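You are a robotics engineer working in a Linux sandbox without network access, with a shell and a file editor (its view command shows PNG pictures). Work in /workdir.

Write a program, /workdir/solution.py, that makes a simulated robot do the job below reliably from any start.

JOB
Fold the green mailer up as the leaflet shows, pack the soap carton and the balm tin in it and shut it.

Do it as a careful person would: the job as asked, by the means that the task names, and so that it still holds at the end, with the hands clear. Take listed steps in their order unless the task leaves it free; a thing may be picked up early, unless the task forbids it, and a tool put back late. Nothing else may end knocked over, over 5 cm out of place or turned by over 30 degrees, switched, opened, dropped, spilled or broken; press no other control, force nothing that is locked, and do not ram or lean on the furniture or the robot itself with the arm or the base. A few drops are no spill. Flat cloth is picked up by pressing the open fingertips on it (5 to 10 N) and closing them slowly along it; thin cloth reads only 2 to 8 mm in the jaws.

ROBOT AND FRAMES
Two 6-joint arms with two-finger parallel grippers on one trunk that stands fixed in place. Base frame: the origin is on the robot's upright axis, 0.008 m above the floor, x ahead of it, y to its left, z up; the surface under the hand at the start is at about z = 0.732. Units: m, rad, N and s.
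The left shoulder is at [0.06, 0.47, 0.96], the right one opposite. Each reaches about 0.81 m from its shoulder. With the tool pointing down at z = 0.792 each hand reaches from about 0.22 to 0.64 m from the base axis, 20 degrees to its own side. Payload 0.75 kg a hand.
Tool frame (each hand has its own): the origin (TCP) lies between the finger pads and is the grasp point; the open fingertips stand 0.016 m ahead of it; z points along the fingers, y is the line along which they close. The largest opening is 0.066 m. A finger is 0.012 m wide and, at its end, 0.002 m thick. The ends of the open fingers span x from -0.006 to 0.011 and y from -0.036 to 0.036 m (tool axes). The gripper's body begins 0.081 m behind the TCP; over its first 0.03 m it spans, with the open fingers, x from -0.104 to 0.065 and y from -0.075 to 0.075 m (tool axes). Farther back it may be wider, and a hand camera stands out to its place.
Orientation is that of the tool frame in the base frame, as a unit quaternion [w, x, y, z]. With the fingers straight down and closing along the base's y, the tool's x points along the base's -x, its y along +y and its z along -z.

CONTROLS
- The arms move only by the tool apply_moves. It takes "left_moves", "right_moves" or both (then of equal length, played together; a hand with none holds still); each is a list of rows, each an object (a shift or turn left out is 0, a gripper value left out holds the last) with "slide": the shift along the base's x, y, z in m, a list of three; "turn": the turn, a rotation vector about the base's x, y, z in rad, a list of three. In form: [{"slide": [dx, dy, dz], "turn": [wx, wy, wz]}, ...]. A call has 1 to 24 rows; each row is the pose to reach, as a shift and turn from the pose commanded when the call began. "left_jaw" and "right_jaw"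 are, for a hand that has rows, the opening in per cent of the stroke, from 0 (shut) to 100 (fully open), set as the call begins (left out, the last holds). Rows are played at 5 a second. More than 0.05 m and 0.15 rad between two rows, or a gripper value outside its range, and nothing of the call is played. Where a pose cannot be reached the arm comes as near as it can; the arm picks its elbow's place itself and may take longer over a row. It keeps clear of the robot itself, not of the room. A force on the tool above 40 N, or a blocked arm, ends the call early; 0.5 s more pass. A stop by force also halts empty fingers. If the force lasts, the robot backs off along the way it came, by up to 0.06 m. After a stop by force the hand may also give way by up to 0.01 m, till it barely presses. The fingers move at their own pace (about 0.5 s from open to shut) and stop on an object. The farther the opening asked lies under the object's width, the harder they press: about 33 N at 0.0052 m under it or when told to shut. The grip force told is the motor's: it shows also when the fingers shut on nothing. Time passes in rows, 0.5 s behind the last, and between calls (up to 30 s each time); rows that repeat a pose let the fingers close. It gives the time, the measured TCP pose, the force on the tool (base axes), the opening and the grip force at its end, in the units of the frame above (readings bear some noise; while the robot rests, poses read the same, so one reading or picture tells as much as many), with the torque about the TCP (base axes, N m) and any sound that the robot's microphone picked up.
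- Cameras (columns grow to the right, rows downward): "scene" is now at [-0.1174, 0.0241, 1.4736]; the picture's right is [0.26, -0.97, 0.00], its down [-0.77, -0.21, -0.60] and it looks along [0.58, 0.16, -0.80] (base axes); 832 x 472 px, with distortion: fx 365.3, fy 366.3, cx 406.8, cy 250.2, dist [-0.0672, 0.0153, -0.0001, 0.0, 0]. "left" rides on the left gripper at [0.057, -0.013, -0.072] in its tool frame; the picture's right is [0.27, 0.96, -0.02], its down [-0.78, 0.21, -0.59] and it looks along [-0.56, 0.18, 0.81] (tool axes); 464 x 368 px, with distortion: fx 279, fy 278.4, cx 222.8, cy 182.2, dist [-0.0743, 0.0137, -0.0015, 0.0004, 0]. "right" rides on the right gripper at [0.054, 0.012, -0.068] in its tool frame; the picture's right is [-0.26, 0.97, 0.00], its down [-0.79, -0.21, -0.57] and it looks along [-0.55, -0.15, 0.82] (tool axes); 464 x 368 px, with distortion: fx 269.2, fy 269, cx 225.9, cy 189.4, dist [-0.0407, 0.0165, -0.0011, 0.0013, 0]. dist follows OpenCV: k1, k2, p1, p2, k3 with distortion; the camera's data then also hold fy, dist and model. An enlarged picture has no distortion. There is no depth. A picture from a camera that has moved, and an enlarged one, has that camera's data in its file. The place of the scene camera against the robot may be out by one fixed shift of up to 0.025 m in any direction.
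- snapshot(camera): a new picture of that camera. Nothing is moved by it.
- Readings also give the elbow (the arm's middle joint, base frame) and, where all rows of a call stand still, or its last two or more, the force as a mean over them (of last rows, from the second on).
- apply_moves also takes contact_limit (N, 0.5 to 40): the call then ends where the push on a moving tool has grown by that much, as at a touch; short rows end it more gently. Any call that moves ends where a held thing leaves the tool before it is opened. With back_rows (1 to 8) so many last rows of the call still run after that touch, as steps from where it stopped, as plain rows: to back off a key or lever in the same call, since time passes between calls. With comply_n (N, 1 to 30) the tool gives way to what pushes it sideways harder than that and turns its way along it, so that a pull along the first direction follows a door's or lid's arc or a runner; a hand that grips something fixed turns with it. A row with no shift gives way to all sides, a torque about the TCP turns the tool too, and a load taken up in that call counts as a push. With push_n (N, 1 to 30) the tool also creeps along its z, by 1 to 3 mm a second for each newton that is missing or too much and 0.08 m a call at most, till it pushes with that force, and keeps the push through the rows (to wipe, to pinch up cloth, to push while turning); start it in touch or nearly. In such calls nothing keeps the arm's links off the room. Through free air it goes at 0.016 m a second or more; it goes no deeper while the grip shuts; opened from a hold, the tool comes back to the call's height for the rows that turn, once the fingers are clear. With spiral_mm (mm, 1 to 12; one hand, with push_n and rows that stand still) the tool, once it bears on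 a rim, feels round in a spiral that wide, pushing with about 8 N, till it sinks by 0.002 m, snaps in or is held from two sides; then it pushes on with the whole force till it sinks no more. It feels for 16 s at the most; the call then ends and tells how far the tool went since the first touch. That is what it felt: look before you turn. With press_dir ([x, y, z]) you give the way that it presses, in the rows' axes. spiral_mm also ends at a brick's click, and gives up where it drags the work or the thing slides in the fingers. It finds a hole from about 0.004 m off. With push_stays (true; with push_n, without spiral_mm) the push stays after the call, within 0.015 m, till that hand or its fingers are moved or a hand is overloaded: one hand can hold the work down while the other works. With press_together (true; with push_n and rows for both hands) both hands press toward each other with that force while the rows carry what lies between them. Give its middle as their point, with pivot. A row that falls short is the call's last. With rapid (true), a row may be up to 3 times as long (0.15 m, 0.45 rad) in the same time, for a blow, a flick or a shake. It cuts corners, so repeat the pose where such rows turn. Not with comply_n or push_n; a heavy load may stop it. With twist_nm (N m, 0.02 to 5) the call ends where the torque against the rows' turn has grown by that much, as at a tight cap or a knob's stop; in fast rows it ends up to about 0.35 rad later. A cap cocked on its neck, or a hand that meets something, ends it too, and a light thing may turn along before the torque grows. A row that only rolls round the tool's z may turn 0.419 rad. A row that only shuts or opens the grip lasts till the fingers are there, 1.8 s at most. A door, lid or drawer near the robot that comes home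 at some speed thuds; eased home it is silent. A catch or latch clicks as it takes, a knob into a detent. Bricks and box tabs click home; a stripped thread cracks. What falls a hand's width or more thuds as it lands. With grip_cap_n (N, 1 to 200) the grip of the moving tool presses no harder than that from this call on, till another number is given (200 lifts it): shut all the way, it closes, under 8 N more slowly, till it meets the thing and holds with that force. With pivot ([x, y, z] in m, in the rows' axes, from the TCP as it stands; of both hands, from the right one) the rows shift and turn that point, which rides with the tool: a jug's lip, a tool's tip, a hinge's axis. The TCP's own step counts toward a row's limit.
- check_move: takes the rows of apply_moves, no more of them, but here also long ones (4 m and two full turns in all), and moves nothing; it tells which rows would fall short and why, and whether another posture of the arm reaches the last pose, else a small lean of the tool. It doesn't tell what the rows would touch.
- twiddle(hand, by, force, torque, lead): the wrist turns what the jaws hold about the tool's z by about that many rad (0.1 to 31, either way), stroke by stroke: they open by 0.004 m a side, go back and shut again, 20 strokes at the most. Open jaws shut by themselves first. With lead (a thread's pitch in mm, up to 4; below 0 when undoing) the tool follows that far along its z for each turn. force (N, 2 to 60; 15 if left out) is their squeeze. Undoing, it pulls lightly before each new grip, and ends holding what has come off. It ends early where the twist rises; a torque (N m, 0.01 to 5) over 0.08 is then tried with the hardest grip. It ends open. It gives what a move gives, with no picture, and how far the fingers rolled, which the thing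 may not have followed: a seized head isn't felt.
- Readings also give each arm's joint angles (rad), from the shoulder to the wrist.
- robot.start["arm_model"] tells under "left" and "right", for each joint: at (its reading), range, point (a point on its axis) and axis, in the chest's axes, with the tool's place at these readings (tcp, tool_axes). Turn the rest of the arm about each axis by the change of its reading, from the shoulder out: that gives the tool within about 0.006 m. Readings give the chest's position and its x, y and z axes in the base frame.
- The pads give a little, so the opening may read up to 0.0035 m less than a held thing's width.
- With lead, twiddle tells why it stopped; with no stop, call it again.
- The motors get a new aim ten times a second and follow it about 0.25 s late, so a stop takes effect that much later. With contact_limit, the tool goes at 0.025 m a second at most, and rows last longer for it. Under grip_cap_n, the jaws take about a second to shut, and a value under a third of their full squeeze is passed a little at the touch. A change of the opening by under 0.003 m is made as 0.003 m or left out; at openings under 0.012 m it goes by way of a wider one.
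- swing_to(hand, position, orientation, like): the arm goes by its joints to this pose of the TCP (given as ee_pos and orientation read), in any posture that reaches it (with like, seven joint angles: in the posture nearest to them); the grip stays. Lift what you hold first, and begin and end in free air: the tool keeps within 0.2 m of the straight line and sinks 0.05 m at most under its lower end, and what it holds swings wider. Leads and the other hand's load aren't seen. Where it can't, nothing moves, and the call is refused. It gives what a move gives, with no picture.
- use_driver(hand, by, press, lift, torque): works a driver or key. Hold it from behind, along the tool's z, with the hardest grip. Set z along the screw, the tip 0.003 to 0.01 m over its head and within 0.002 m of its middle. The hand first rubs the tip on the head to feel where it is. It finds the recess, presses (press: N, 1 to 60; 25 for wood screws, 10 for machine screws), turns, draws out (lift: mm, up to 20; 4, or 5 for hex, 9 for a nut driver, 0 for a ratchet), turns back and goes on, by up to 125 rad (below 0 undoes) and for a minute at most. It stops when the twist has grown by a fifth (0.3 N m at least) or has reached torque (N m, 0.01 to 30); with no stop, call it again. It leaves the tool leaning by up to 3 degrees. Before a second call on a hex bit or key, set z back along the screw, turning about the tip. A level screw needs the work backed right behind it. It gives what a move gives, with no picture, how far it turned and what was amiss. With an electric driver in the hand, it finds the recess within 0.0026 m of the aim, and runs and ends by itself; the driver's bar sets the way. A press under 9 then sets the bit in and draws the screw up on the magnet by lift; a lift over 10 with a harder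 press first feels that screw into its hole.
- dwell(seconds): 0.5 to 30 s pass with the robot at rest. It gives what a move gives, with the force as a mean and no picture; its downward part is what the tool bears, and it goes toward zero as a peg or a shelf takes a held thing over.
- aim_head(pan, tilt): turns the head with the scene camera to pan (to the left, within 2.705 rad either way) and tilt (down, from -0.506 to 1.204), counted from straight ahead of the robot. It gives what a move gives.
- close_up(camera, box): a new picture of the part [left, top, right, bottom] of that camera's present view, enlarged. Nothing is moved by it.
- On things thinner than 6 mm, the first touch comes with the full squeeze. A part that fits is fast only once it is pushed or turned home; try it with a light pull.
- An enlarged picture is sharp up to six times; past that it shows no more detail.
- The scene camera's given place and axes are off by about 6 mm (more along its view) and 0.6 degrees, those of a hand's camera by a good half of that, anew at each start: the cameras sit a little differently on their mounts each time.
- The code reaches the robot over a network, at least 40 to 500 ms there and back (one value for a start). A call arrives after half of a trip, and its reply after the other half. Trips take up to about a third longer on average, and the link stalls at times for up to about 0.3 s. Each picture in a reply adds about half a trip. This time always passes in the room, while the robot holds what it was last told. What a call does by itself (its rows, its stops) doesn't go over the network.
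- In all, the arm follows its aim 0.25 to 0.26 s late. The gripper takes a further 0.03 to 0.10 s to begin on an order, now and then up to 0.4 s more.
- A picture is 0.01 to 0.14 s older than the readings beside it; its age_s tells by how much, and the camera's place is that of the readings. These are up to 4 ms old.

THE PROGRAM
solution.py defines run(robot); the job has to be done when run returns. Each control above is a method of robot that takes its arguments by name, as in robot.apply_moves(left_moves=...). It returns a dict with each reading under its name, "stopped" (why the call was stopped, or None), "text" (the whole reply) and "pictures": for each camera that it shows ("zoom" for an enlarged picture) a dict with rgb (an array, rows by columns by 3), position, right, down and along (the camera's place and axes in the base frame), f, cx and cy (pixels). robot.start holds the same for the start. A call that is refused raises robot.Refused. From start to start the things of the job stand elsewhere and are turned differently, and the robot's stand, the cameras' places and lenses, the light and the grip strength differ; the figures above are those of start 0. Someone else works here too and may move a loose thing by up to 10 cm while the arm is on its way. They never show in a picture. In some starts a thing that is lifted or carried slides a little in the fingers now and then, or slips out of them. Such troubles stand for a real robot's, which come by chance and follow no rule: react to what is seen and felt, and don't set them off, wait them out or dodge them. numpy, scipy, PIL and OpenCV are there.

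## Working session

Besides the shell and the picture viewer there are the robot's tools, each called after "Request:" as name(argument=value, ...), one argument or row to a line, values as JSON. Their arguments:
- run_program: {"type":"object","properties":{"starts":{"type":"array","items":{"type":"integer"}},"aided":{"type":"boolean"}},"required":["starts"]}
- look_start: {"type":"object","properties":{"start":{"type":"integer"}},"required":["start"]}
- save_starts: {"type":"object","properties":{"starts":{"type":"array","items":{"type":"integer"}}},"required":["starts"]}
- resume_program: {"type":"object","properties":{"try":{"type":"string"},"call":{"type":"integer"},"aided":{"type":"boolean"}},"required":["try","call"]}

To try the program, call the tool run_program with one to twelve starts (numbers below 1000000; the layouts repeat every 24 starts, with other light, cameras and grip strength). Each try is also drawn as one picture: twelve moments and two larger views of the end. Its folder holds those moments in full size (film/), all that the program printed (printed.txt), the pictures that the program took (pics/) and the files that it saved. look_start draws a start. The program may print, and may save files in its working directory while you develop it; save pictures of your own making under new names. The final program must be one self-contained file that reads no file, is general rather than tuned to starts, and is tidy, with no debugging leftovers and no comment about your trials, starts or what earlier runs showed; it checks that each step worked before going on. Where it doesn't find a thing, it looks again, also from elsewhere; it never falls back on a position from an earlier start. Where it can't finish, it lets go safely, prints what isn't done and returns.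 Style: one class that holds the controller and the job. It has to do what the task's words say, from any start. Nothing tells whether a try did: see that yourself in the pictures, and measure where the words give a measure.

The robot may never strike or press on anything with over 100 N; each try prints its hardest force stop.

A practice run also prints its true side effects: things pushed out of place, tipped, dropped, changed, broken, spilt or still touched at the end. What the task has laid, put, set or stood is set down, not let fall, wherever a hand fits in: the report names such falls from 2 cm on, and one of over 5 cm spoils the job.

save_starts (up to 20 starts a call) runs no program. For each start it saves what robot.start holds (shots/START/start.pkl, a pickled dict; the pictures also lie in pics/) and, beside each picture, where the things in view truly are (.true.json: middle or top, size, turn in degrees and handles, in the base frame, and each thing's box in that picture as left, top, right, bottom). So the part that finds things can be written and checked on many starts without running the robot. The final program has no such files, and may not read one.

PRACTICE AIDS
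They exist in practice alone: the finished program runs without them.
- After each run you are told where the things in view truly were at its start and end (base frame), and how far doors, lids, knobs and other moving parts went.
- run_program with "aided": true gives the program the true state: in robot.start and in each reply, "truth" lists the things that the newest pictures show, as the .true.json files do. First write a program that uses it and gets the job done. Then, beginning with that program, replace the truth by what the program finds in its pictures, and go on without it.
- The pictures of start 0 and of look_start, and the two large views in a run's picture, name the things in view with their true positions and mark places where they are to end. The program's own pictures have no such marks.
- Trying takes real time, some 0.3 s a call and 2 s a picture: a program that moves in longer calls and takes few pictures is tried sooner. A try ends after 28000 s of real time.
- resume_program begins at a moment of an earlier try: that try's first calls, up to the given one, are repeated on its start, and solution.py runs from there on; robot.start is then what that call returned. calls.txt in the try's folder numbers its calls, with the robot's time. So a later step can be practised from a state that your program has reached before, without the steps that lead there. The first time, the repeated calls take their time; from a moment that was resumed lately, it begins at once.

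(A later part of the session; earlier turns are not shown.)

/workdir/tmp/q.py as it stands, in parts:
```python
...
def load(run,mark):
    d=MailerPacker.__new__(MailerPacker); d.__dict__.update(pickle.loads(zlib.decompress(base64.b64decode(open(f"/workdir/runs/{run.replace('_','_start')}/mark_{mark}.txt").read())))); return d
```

```bash
cd /workdir && python3 - <<'E'
import glob,re
for d in sorted(glob.glob('runs/0[89]*')):
    try: L=open(d+'/log.txt').read().split('\n')
    except: continue
    if not any('===== calibrate' in l for l in L): continue
    seg={};cur=0;out=[]
    for l in L:
        if ' lift_flap ' in l: cur+=1
        if '=====' in l:
            if cur: out.append((l.split()[-1],round(cur/7,1)))
            cur=0
    print(d,out, [l for l in L if '=====' in l][-1], sum('Trouble' in l for l in L))
E
```

```text
runs/080_start0 [('lift_back', 2.6), ('fold_front', 2.6)] 451 ===== shut 2
runs/080_start2 [('lift_back', 5.1), ('fold_front', 2.4)] 404 ===== clear_tray 7
runs/080_start4 [('lift_back', 3.4), ('fold_front', 2.6)] 425 ===== shut 0
runs/080_start6 [('lift_back', 3.4), ('fold_front', 2.6)] 446 ===== shut 1
runs/080_start7 [('lift_back', 3.4), ('fold_front', 2.6)] 432 ===== shut 0
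runs/080_start8 [('lift_back', 5.1), ('fold_front', 2.6)] 440 ===== shut 0
runs/083_start11 [('lift_back', 7.0), ('fold_front', 3.0)] 475 ===== shut 0
runs/083_start12 [('lift_back', 3.0), ('fold_front', 2.0)] 423 ===== shut 0
runs/083_start13 [('lift_back', 5.0), ('fold_front', 3.0)] 441 ===== shut 0
runs/083_start2 [('lift_back', 3.0), ('fold_front', 2.6)] 427 ===== shut 1
runs/083_start5 [('lift_back', 5.0), ('fold_front', 2.6)] 504 ===== shut 1
runs/083_start9 [('lift_back', 3.0), ('fold_front', 3.0)] 414 ===== shut 0
runs/087_start104 [] 29 ===== fetch 0
runs/087_start25 [('lift_back', 4.0), ('fold_front', 3.0)] 236 ===== fold_ear_right_front 0
runs/087_start27 [] 30 ===== fetch 0
runs/087_start34 [('lift_back', 4.0), ('fold_front', 3.0)] 226 ===== fold_ear_right_front 0
runs/087_start48 [] 29 ===== fetch 0
runs/087_start55 [('lift_back', 7.0), ('fold_front', 3.0)] 313 ===== pinch_right 1
runs/088_start104 [('lift_back', 3.1), ('fold_front', 3.0)] 420 ===== shut 0
runs/088_start25 [('lift_back', 4.1), ('fold_front', 3.1)] 462 ===== pinch_left 4
runs/088_start27 [('lift_back', 5.0), ('fold_front', 3.0)] 439 ===== shut 0
runs/088_start34 [('lift_back', 4.0), ('fold_front', 3.0)] 444 ===== pinch_left 4
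runs/088_start48 [('lift_back', 7.0), ('fold_front', 3.0)] 458 ===== shut 0
runs/088_start55 [('lift_back', 5.3), ('fold_front', 3.0)] 455 ===== shut 0
runs/092_start25 [('lift_back', 3.1), ('fold_front', 3.1)] 440 ===== shut 0
runs/092_start28 [('lift_back', 4.0), ('fold_front', 3.1)] 439 ===== shut 0
runs/092_start30 [('lift_back', 5.1), ('fold_front', 2.0)] 441 ===== shut 0
runs/092_start32 [('lift_back', 4.1), ('fold_front', 3.0)] 445 ===== shut 1
runs/092_start34 [('lift_back', 4.0), ('fold_front', 3.0)] 434 ===== shut 0
runs/092_start35 [('lift_back', 4.1), ('fold_front', 3.1)] 440 ===== shut 0
runs/092_start36 [('lift_back', 5.0), ('fold_front', 3.0)] 394 ===== fold_tuck 4
runs/092_start37 [('lift_back', 3.0), ('fold_front', 3.1)] 436 ===== shut 1
runs/096_start36 [('lift_back', 4.0), ('fold_front', 3.0)] 269 ===== pinch_right 0
runs/096_start49 [('lift_back', 3.3), ('fold_front', 3.1)] 235 ===== fold_ear_right_front 0
runs/096_start50 [('lift_back', 3.0), ('fold_front', 3.1)] 211 ===== fold_ear_right_front 0
runs/096_start51 [('lift_back', 6.0), ('fold_front', 3.0)] 239 ===== fold_ear_right_front 0
runs/096_start53 [('lift_back', 3.0), ('fold_front', 3.0)] 226 ===== fold_ear_right_front 0
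runs/096_start57 [('lift_back', 3.1), ('fold_front', 3.0)] 234 ===== fold_ear_right_front 1
runs/097_start36 [('lift_back', 8.0), ('fold_front', 3.0)] 524 ===== shut 1
runs/097_start49 [('lift_back', 3.3), ('fold_front', 3.0)] 512 ===== shut 1
runs/097_start50 [('lift_back', 3.0), ('fold_front', 3.1)] 442 ===== shut 0
runs/097_start51 [('lift_back', 4.0), ('fold_front', 3.1)] 457 ===== shut 0
runs/097_start53 [('lift_back', 3.0), ('fold_front', 3.0)] 471 ===== shut 0
runs/097_start57 [('lift_back', 3.1), ('fold_front', 3.0)] 441 ===== shut 0
```

```bash
cd /workdir && ls shots | sort -n | tr '\n' ' '; python3 - <<'E'
import glob,json
for d in sorted(glob.glob('shots/*'),key=lambda s:int(s.split('/')[1])):
    f=glob.glob(d+'/pics/*scene*.true.json')
    if not f: continue
    T=json.load(open(f[0]))
    T=T if isinstance(T,list) else T.get('things',T)
    print(d[6:],[(t['name'][:4],[round(1000*c) for c in t['centre']],t.get('tilt')) for t in T if t['name'] in('soap carton','balm tin','green mailer')])
E
```

```text
0 1 2 3 4 5 6 7 8 9 10 11 12 13 24 25 26 27 28 29 30 31 32 33 34 35 36 37 48 49 50 51 52 53 54 55 56 57 58 59 60 61 72 73 74 75 76 77 78 79 80 81 82 83 84 85 96 97 98 99 100 101 102 103 104 105 106 107 108 109 120 121 122 133 0 [('gree', [363, 258, 734], 0), ('soap', [342, -65, 750], 0), ('balm', [441, -99, 749], 0)]
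1 [('gree', [377, 41, 738], 0), ('soap', [357, -359, 754], 0), ('balm', [383, -293, 753], 0)]
2 [('gree', [323, 132, 732], 0), ('soap', [271, -159, 749], 0), ('balm', [385, -197, 748], 0)]
3 [('gree', [297, 154, 738], 0), ('soap', [519, -45, 753], 0), ('balm', [600, -100, 753], 0)]
4 [('gree', [341, 190, 745], 0), ('soap', [352, -153, 761], 0), ('balm', [466, -156, 760], 0)]
5 [('gree', [331, -8, 732], 0), ('soap', [214, -327, 748], 0), ('balm', [306, -348, 748], 0)]
6 [('gree', [312, 223, 744], 0), ('soap', [300, -69, 761], 0), ('balm', [390, -97, 759], 0)]
7 [('gree', [459, 203, 738], 0), ('soap', [495, -212, 754], 0), ('balm', [589, -163, 753], 0)]
8 [('gree', [295, 204, 734], 0), ('soap', [390, -247, 750], 0), ('balm', [365, -153, 749], 0)]
9 [('gree', [271, 209, 743], 0), ('soap', [464, -76, 760], 0), ('balm', [374, -89, 759], 0)]
10 [('gree', [331, 165, 737], 0), ('soap', [331, -120, 755], 0), ('balm', [357, -193, 754], 0)]
11 [('gree', [275, 33, 744], 0), ('soap', [365, -319, 761], 0), ('balm', [283, -321, 761], 0)]
12 [('gree', [358, 235, 736], 0), ('soap', [508, -197, 752], 0), ('balm', [427, -168, 751], 0)]
13 [('gree', [251, 177, 731], 0), ('soap', [408, -84, 749], 0), ('balm', [420, -192, 748], 0)]
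24 [('gree', [363, 258, 734], 0), ('soap', [342, -65, 750], 0), ('balm', [441, -99, 749], 0)]
25 [('gree', [377, 41, 738], 0), ('soap', [357, -359, 754], 0), ('balm', [383, -293, 753], 0)]
26 [('gree', [323, 132, 732], 0), ('soap', [271, -159, 749], 0), ('balm', [385, -197, 748], 0)]
27 [('gree', [297, 154, 738], 0), ('soap', [519, -45, 753], 0), ('balm', [600, -100, 753], 0)]
28 [('gree', [341, 190, 745], 0), ('soap', [351, -153, 761], 0), ('balm', [466, -157, 760], 0)]
29 [('gree', [331, -7, 732], 0), ('soap', [214, -327, 748], 0), ('balm', [306, -348, 748], 0)]
30 [('gree', [312, 223, 744], 0), ('soap', [300, -69, 761], 0), ('balm', [390, -97, 759], 0)]
31 [('gree', [459, 203, 738], 0), ('soap', [495, -212, 754], 0), ('balm', [589, -163, 753], 0)]
32 [('gree', [295, 204, 734], 0), ('soap', [390, -247, 750], 0), ('balm', [365, -153, 749], 0)]
33 [('gree', [271, 209, 743], 0), ('soap', [464, -76, 760], 0), ('balm', [374, -89, 759], 0)]
34 [('gree', [331, 165, 737], 0), ('soap', [331, -120, 755], 0), ('balm', [357, -193, 754], 0)]
35 [('gree', [275, 33, 744], 0), ('soap', [365, -319, 761], 0), ('balm', [283, -321, 761], 0)]
36 [('gree', [358, 235, 736], 0), ('soap', [508, -197, 752], 0), ('balm', [427, -168, 751], 0)]
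37 [('gree', [251, 177, 731], 0), ('soap', [408, -84, 749], 0), ('balm', [420, -192, 748], 0)]
48 [('gree', [363, 258, 734], 0), ('soap', [342, -65, 750], 0), ('balm', [441, -99, 749], 0)]
49 [('gree', [377, 41, 738], 0), ('soap', [357, -359, 754], 0), ('balm', [383, -293, 753], 0)]
50 [('gree', [323, 132, 732], 0), ('soap', [271, -159, 749], 0), ('balm', [385, -197, 748], 0)]
51 [('gree', [297, 154, 738], 0), ('soap', [519, -45, 753], 0), ('balm', [600, -100, 753], 0)]
52 [('gree', [341, 190, 745], 0), ('soap', [351, -153, 761], 0), ('balm', [466, -157, 760], 0)]
53 [('gree', [331, -7, 732], 0), ('soap', [214, -327, 748], 0), ('balm', [306, -348, 748], 0)]
54 [('gree', [312, 223, 744], 0), ('soap', [300, -69, 761], 0), ('balm', [390, -97, 759], 0)]
55 [('gree', [459, 202, 738], 0), ('soap', [495, -212, 754], 0), ('balm', [589, -164, 753], 0)]
56 [('gree', [295, 204, 734], 0), ('soap', [390, -247, 750], 0), ('balm', [365, -153, 749], 0)]
57 [('gree', [271, 209, 743], 0), ('soap', [464, -76, 760], 0), ('balm', [374, -89, 759], 0)]
58 [('gree', [331, 165, 737], 0), ('soap', [331, -120, 755], 0), ('balm', [357, -193, 754], 0)]
59 [('gree', [275, 33, 744], 0), ('soap', [365, -319, 761], 0), ('balm', [283, -321, 761], 0)]
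60 [('gree', [358, 235, 736], 0), ('soap', [508, -197, 752], 0), ('balm', [426, -168, 751], 0)]
61 [('gree', [251, 177, 731], 0), ('soap', [408, -84, 749], 0), ('balm', [420, -192, 748], 0)]
72 [('gree', [363, 258, 734], 0), ('soap', [342, -65, 750], 0), ('balm', [441, -99, 749], 0)]
73 [('gree', [377, 41, 738], 0), ('soap', [357, -359, 754], 0), ('balm', [383, -293, 753], 0)]
74 [('gree', [323, 132, 732], 0), ('soap', [271, -159, 749], 0), ('balm', [385, -197, 748], 0)]
75 [('gree', [297, 154, 738], 0), ('soap', [519, -45, 753], 0), ('balm', [600, -100, 753], 0)]
76 [('gree', [341, 190, 745], 0), ('soap', [351, -153, 761], 0), ('balm', [466, -157, 760], 0)]
77 [('gree', [331, -7, 732], 0), ('soap', [214, -327, 748], 0), ('balm', [306, -348, 748], 0)]
78 [('gree', [312, 223, 744], 0), ('soap', [300, -69, 761], 0), ('balm', [390, -97, 759], 0)]
79 [('gree', [459, 203, 738], 0), ('soap', [495, -212, 754], 0), ('balm', [589, -163, 753], 0)]
80 [('gree', [295, 204, 734], 0), ('soap', [390, -247, 750], 0), ('balm', [365, -153, 749], 0)]
81 [('gree', [271, 209, 743], 0), ('soap', [464, -76, 760], 0), ('balm', [374, -89, 759], 0)]
82 [('gree', [331, 165, 737], 0), ('soap', [331, -120, 755], 0), ('balm', [357, -193, 754], 0)]
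83 [('gree', [275, 33, 744], 0), ('soap', [365, -319, 761], 0), ('balm', [283, -321, 761], 0)]
84 [('gree', [358, 235, 736], 0), ('soap', [508, -197, 752], 0), ('balm', [426, -168, 751], 0)]
85 [('gree', [251, 177, 731], 0), ('soap', [408, -84, 749], 0), ('balm', [420, -192, 748], 0)]
96 [('gree', [363, 258, 734], 0), ('soap', [342, -65, 750], 0), ('balm', [441, -99, 749], 0)]
97 [('gree', [377, 41, 738], 0), ('soap', [357, -359, 754], 0), ('balm', [383, -293, 753], 0)]
98 [('gree', [323, 132, 732], 0), ('soap', [271, -159, 749], 0), ('balm', [385, -197, 748], 0)]
99 [('gree', [297, 154, 738], 0), ('soap', [519, -45, 753], 0), ('balm', [600, -100, 753], 0)]
100 [('gree', [341, 190, 745], 0), ('soap', [351, -153, 761], 0), ('balm', [466, -157, 760], 0)]
101 [('gree', [331, -8, 732], 0), ('soap', [214, -327, 748], 0), ('balm', [306, -348, 748], 0)]
102 [('gree', [312, 223, 744], 0), ('soap', [300, -69, 761], 0), ('balm', [390, -97, 759], 0)]
103 [('gree', [459, 202, 738], 0), ('soap', [495, -212, 754], 0), ('balm', [589, -164, 753], 0)]
104 [('gree', [295, 204, 734], 0), ('soap', [390, -247, 750], 0), ('balm', [365, -153, 749], 0)]
105 [('gree', [271, 209, 743], 0), ('soap', [464, -76, 760], 0), ('balm', [374, -89, 759], 0)]
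106 [('gree', [331, 165, 737], 0), ('soap', [331, -120, 755], 0), ('balm', [357, -193, 754], 0)]
107 [('gree', [275, 33, 744], 0), ('soap', [365, -319, 761], 0), ('balm', [283, -321, 761], 0)]
108 [('gree', [358, 235, 736], 0), ('soap', [508, -197, 752], 0), ('balm', [426, -168, 751], 0)]
109 [('gree', [251, 177, 731], 0), ('soap', [408, -84, 749], 0), ('balm', [420, -191, 748], 0)]
120 [('gree', [363, 258, 734], 0), ('soap', [342, -65, 750], 0), ('balm', [441, -99, 749], 0)]
121 [('gree', [377, 41, 738], 0), ('soap', [357, -359, 754], 0), ('balm', [383, -293, 753], 0)]
122 [('gree', [323, 132, 732], 0), ('soap', [271, -159, 749], 0), ('balm', [385, -197, 748], 0)]
133 [('gree', [251, 177, 731], 0), ('soap', [408, -84, 749], 0), ('balm', [420, -192, 748], 0)]
```

```bash
cd /workdir && sed -n 312,316p runs/097_start49/calls.txt | cut -c1-400; ./lg 097_49 305 316 220
```

```text
312 696.4 s apply_moves
313 698.4 s apply_moves
314 699.2 s swing_to
315 700.1 s swing_to
316 700.9 s apply_moves
305 roll_side l -83,-1,17 e7,-1,3 F-1,-3,3 w27.9 g1 M387,113,-97,t0 LbE=89 LfE=89 Li=63 Lo=89 Lt=98 b=88 f=88
306 roll_side l -87,1,17 e3,1,3 F-1,-1,7 w16.4 g7 M388,113,-97,t0 LbE=89 LfE=90 Li=97 Lo=89 Lt=74 b=88 f=88
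306 ===== pinch_left
307 lock_side l -87,-1,27 e3,-1,-1 F8,9,-13 w15.7 g4 M387,114,-97,t3 LbE=90 LfE=90 Li=99 Lo=89 Lt=73 b=88 f=88
308 jaws l -88,-2,27 e2,-2,-1 F6,6,-9 w15.0 g7 M387,114,-96,t3 LbE=90 LfE=90 Li=100 Lo=89 Lt=73 b=88 f=88
309 lock_side l -89,-3,6 e1,-3,-4 F2,0,13 w15.0 g6 M386,114,-96,t0 LbE=90 LfE=90 Li=104 Lo=90 Lt=71 b=88 f=88
310 relax l -89,-2,7 e0,2,1 F-4,-4,-5 w14.7 g6 M387,114,-97,t0 LbE=90 LfE=90 Li=104 Lo=90 Lt=71 b=88 f=88
311 lock_side l -89,3,30 e1,3,2 F1,1,-8 w14.7 g0 M387,114,-97,t0 LbE=90 LfE=90 Li=102 Lo=90 Lt=72 b=88 f=88
312 jaws l -91,4,30 e-1,4,2 F3,3,-1 w9.4 g12 M388,114,-97,t0 LbE=90 LfE=90 Li=110 Lo=90 Lt=69 b=88
313 #stop apply_moves stopped in row 6 (left hand): the force on the tool passed its limit at 40 N (the readings are from after the stop); the commanded pose is now the measured one
315 lock_side l -92,2,19 e0,0,0 F-4,-3,0 w8.7 g12 M388,115,-97,t1 LbE=90 LfE=90 Li=98 Lo=90 Lt=83 b=89 f=89
315 ! Trouble: stopped in row 6 (left hand): the force on the tool passed its limit at 40 N (the readings are from after the stop); the commanded pose is now the measured one
316 relax l -92,2,19 e0,0,0 F-5,-5,0 w8.7 g13 M388,115,-97,t1 LbE=90 LfE=90 Li=98 Lo=90 Lt=83 b=89 f=89
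```

```bash
cd /workdir && ls tmp | grep -i leaf; ls runs/002*/pics | head -20; ls start0/pics; cat start0/pics/000_scene.true.json 2>/dev/null | head -c 1500
```

```text
leaflet.jpg
000_left.json
000_left.png
000_right.json
000_right.png
000_scene.json
000_scene.pngls: cannot access 'runs/002*/pics': No such file or directory
```

```bash
cd /workdir && cat src/a_model.py src/b_core.py src/c_job.py src/d_job.py > tmp/all.py; awk 'length>120' tmp/all.py | wc -l; python3 -m pyflakes tmp/all.py 2>&1 | head; python3 -m pycodestyle --version 2>&1 | head -1; python3 - <<'E'
import ast,re,collections
s=open('/workdir/tmp/all.py').read()
t=ast.parse(s)
names=[]
for n in ast.walk(t):
    if isinstance(n,ast.FunctionDef): names.append(n.name)
for n in t.body:
    if isinstance(n,ast.Assign):
        for x in ast.walk(n.targets[0]):
            if isinstance(x,ast.Name): names.append(x.id)
print([n for n in names if len(re.findall(r'\b'+n+r'\b',s))<2])
c=[n for n in t.body if isinstance(n,ast.ClassDef)][0]
print([n.name for n in c.body+t.body if isinstance(n,ast.FunctionDef) and not ast.get_docstring(n)])
E
```

```text
29
python3.13: No module named pyflakes
python3.13: No module named pycodestyle
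['__init__']
['__init__', 'read_pose', 'true_pose', 'lag', 'opening', 'fold', 'box_axes', 'world', 'local', 'outline', 'picture', 'close_up', 'go', 'shifted', 'jaws', 'relax', 'park', 'let_go', 'fold_front', 'fold_back', 'fold_ear', 'take_side', 'fold_right_side', 'fold_left_side', 'item_pose', 'is_packed', 'pack', 'put_in', 'take_tuck', 'fold_tuck', 'steps', 'work', 'require', 'rot', 'rotvec', 'unit', 'inverse', 'unproject', 'sample', 'blur', 'smooth']
```

View /workdir/tmp/leaflet.jpg

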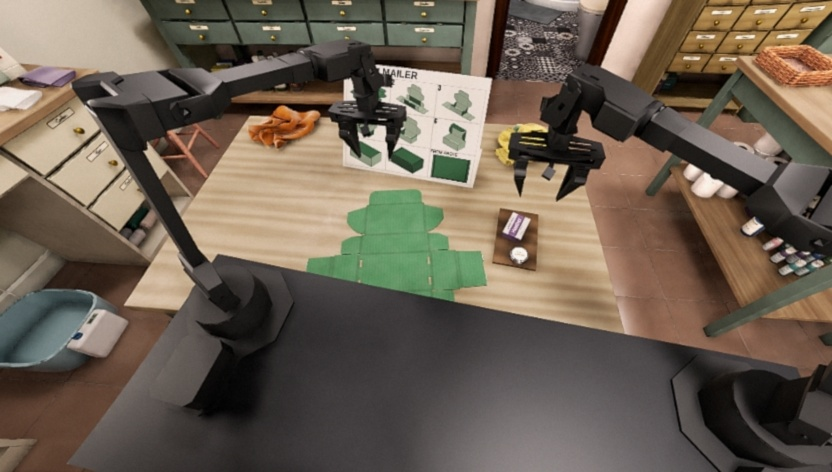

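View /workdir/start0/pics/000_scene.png

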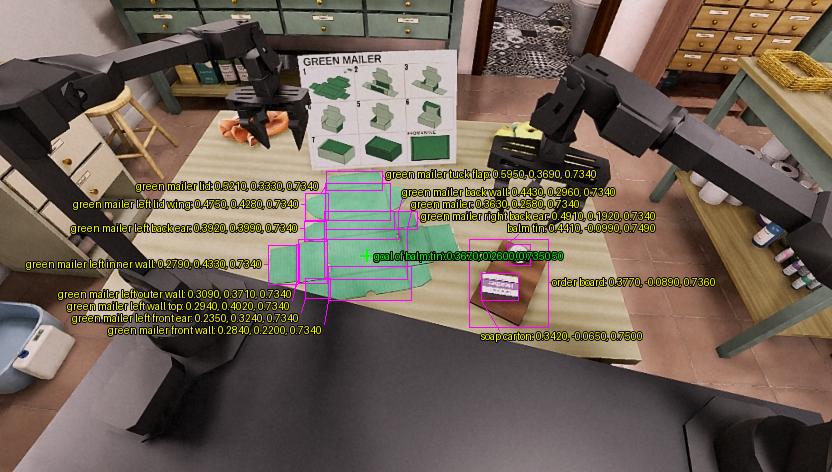

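```bash
cd /workdir && ls runs | head -5; ls runs/$(ls runs | head -1); ls runs/00[0-5]*/ 2>/dev/null | head -40; python3 - <<'E'
import cv2
im=cv2.imread('shots/24/pics/'+[f for f in __import__('os').listdir('shots/24/pics') if 'scene' in f and f.endswith('png')][0])
cv2.imwrite('tmp/m.png',cv2.resize(im[40:180,285:475],None,fx=6,fy=6,interpolation=cv2.INTER_CUBIC))
E
```

```text
002_start0
004_start11
005_start11
006_start1
007_start1
calls.txt
film.png
printed.txt
solution.py
runs/002_start0/:
calls.txt
film.png
printed.txt
solution.py

runs/004_start11/:
calls.txt
film.png
log.txt
printed.txt
solution.py

runs/005_start11/:
calls.txt
film.png
log.txt
printed.txt
rec.pkl
solution.py
```

View /workdir/tmp/m.png

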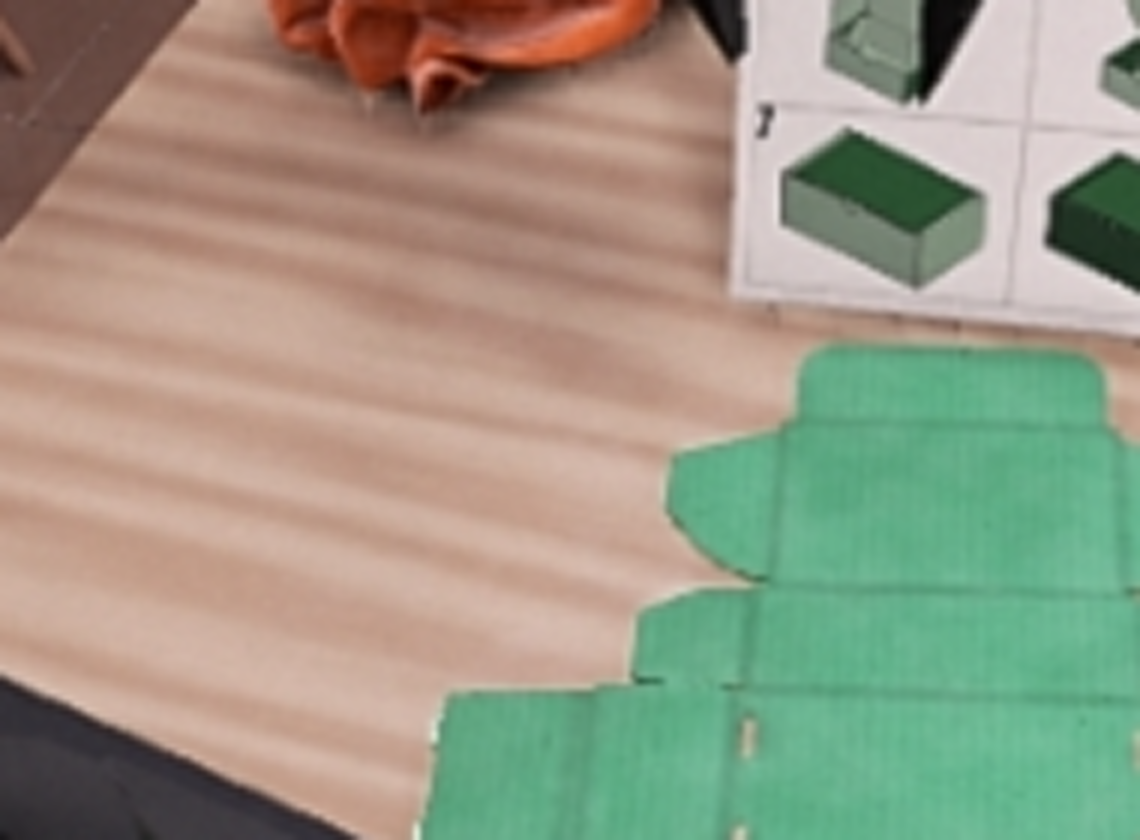

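```bash
cd /workdir && ls shots/24/pics; ls runs/097_start36/pics | head -12; python3 - <<'E'
import cv2,glob
for f in glob.glob('shots/24/pics/*.png'): print(f,cv2.imread(f).shape)
E
```

```text
000_left.json
000_left.png
000_left.true.json
000_right.json
000_right.png
000_right.true.json
000_scene.json
000_scene.png
000_scene.true.json
000_left.json
000_left.png
000_right.json
000_right.png
000_scene.json
000_scene.png
003_scene.json
003_scene.png
004_zoom.json
004_zoom.png
005_zoom.json
005_zoom.png
shots/24/pics/000_scene.png (472, 832, 3)
shots/24/pics/000_left.png (368, 464, 3)
shots/24/pics/000_right.png (368, 464, 3)
```

```bash
cd /workdir && python3 - <<'E'
import cv2,glob
a=cv2.imread('runs/097_start36/pics/003_scene.png'); b=cv2.imread('shots/0/pics/000_scene.png')
cv2.imwrite('tmp/m.png',cv2.resize(b[45:175,290:465],None,fx=6,fy=6,interpolation=cv2.INTER_CUBIC))
E
```

```text
(no output)
```

View /workdir/tmp/m.png

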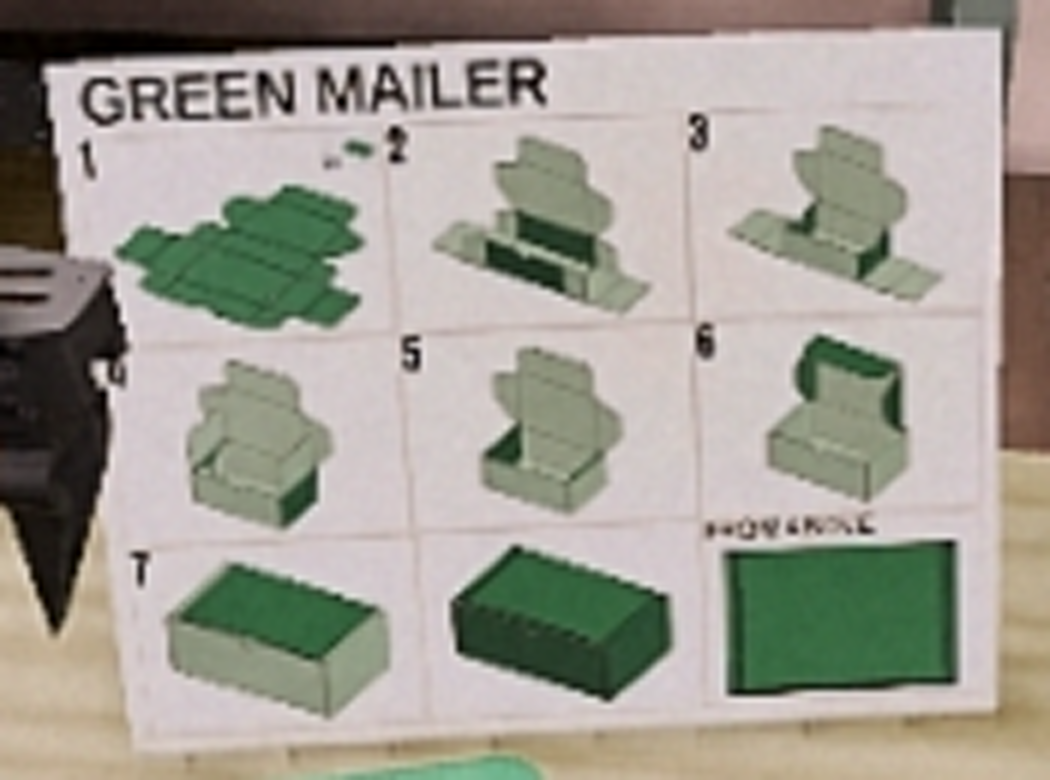

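```bash
cd /workdir && rm -rf src_bak_097 && cp -r src src_bak_097 && cat dev/ed.py && cat dr && grep -n '.\{121,\}' src/[a-d]*.py
```

```text
def sub(f,*pairs):
    s=open(f).read()
    for a,b in pairs:
        assert a in s,a
        s=s.replace(a,b)
    open(f,'w').write(s)
#!/bin/bash
cd /workdir; for i in "$@"; do python3 dry.py $i | grep -v '^$' | grep -v '^=' | grep -v -E 'lift_side left|tuck/hull[24]|wing/hull1' | cut -c1-200 | head -8; grep '!' tmp/log.txt | head; done
src/a_model.py:40:FINGER_EDGES = np.array([[(14.4, 13.3, -9), (9.1, 3.1, 16)], [(8.1, .2, 16), (.6, .2, 16)], [(-.4, .2, 16), (-9.4, 2.7, -9)]])
src/a_model.py:44:HULL_POINTS = np.array([point for box in HULL for point in product(*(np.linspace(a, b, 2 + int(b - a) // 40) for a, b in box))])
src/a_model.py:95:    lift = np.arccos(wrist[2] / span) - bend - np.arccos(min(1, (upper ** 2 + span ** 2 - FOREARM ** 2) / (2 * upper * span)))
src/a_model.py:126:        'tuck': ('lid', (0, 229.5), X, whole([(78, 229.5), (78, 262), (76.3, 271), (71.2, 279.2), (63, 284.3), (54, 286)]))}
src/a_model.py:200:    flat = cv2.undistortPoints(np.array(pixels, float).reshape(-1, 1, 2), lens, np.array(pic.get('dist', [0] * 5), float))
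src/a_model.py:220:    return np.where((green > 1.12 * red + 4) & (green > blue + 3), 1, np.where(rgb.max(-1) > 90, -1, 0)).astype(np.float32)
src/a_model.py:261:    cuts = blur(np.clip(5 * (redness - around) - .4, 0, 1) * (around < -.15) - .12 * cv2.erode(np.float32(card > 0), square), 1.8)
src/a_model.py:311:    """Where a top view best shows the outline of an item's label: the score, the pixel and the item's possible turns."""
src/b_core.py:51:        R, t = (part[NAMES.index(name)] for part in panel_frames(np.zeros(4), (self.state if state is None else state)[FOLDS]))
src/b_core.py:112:            seen = at + peak(rise / (40 + np.minimum.accumulate(light[:, ::-1], 1)[:, :3:-1]), rise, steps[2:-2])[:, None] * normal
src/b_core.py:121:            k, seen, normal = find_edges(pic, panel_frames(self.state[POSE], self.state[FOLDS]), *place(self.state), reach)
src/b_core.py:145:        sums = np.array([sample(score, project(pic, (spots[:, None] + points @ rot(Z * rad(turn)).T - eye) @ axes)).sum(1)
src/b_core.py:171:            self.state = max([self.state] + [climb(expected + lean * np.minimum(self.doubt, 12)) for lean in (-1, 1)], key=score)
src/b_core.py:244:            self.call(self.robot.swing_to, hand=hand, position=(p / 1000).tolist(), like=self.reading[hand + '_joint angles'],
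src/b_core.py:257:            n = 1 + int(5 * max((np.linalg.norm(leg, axis=1) / [speed, min(.6, speed / 120), 25]).max() for _, leg in legs.values()))
src/b_core.py:299:            ends = [inverse(hand, p + rise * Z, R) for (p, R, _), rise in zip([self.goal[hand]] * 2 + [pose] * 2, (0, *rises, 0))]
src/b_core.py:300:            return np.vstack([np.linspace(a, b, int(np.abs(b - a).max() / .08 + .9), False) for a, b in zip(ends, ends[1:])] + ends[3:])
src/c_job.py:181:                self.swing(hand, self.at(point + height * Z, toward(toward(-Z, out, 10), across, lean), across), jaws=STROKE)
src/c_job.py:249:        arc = [pose(angle, np.interp(angle, (0, 45, 90, 153), (40, lever, lever, 40))) for angle in np.linspace(0, 153, 11)]
src/c_job.py:270:        """The pose for work on a side wall, with the upper or inner fingertip so far out and up; it leans away from the lid."""
src/c_job.py:272:        return self.at(np.array([SIDE[hand] * out, 0, up]), pointing, np.cross(Y, pointing), SIDE[hand] * gap / 2, -press * Z)
src/d_job.py:13:        score, (u, v), turns = match_label(sample(smooth(pic), project(pic, (middle + np.dstack([x, y, 0 * x]) - eye) @ axes)), name)
src/d_job.py:19:        score, top, turns = self.spot(name, self.close_up(middle + [*product((-220, 220), (-340, 340), [0])], 0), middle, 360)
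src/d_job.py:20:        for place in sorted(product((200, 330, 460), (-360, -220, -80), middle[2:]), key=lambda place: np.linalg.norm(place - top)):
src/d_job.py:35:            return min(40, 150 * slack(q), trunk, 10 + self.room('right', [pose])[0]) - 2 * np.abs(q - self.joints['right']).max()
src/d_job.py:36:        return max((self.item_pose(self.local(top - 16 * Z), toward(X, Y, turn - self.state[3])) for turn in turns), key=merit)
src/d_job.py:63:                top, turns = self.inspect(name, self.world(BERTH[name] + 22 * Z), self.item_pose(BERTH[name] + 5 * Z, Y))
src/d_job.py:211:                *[(f'fold the {hand} {wall} ear', self.fold_ear, hand, wall) for hand in SIDE for wall in ('back', 'front')],
src/d_job.py:224:        print('Not done: ' + ', '.join(step[0] for step in steps) if steps else 'The mailer is folded, packed and shut.')
```

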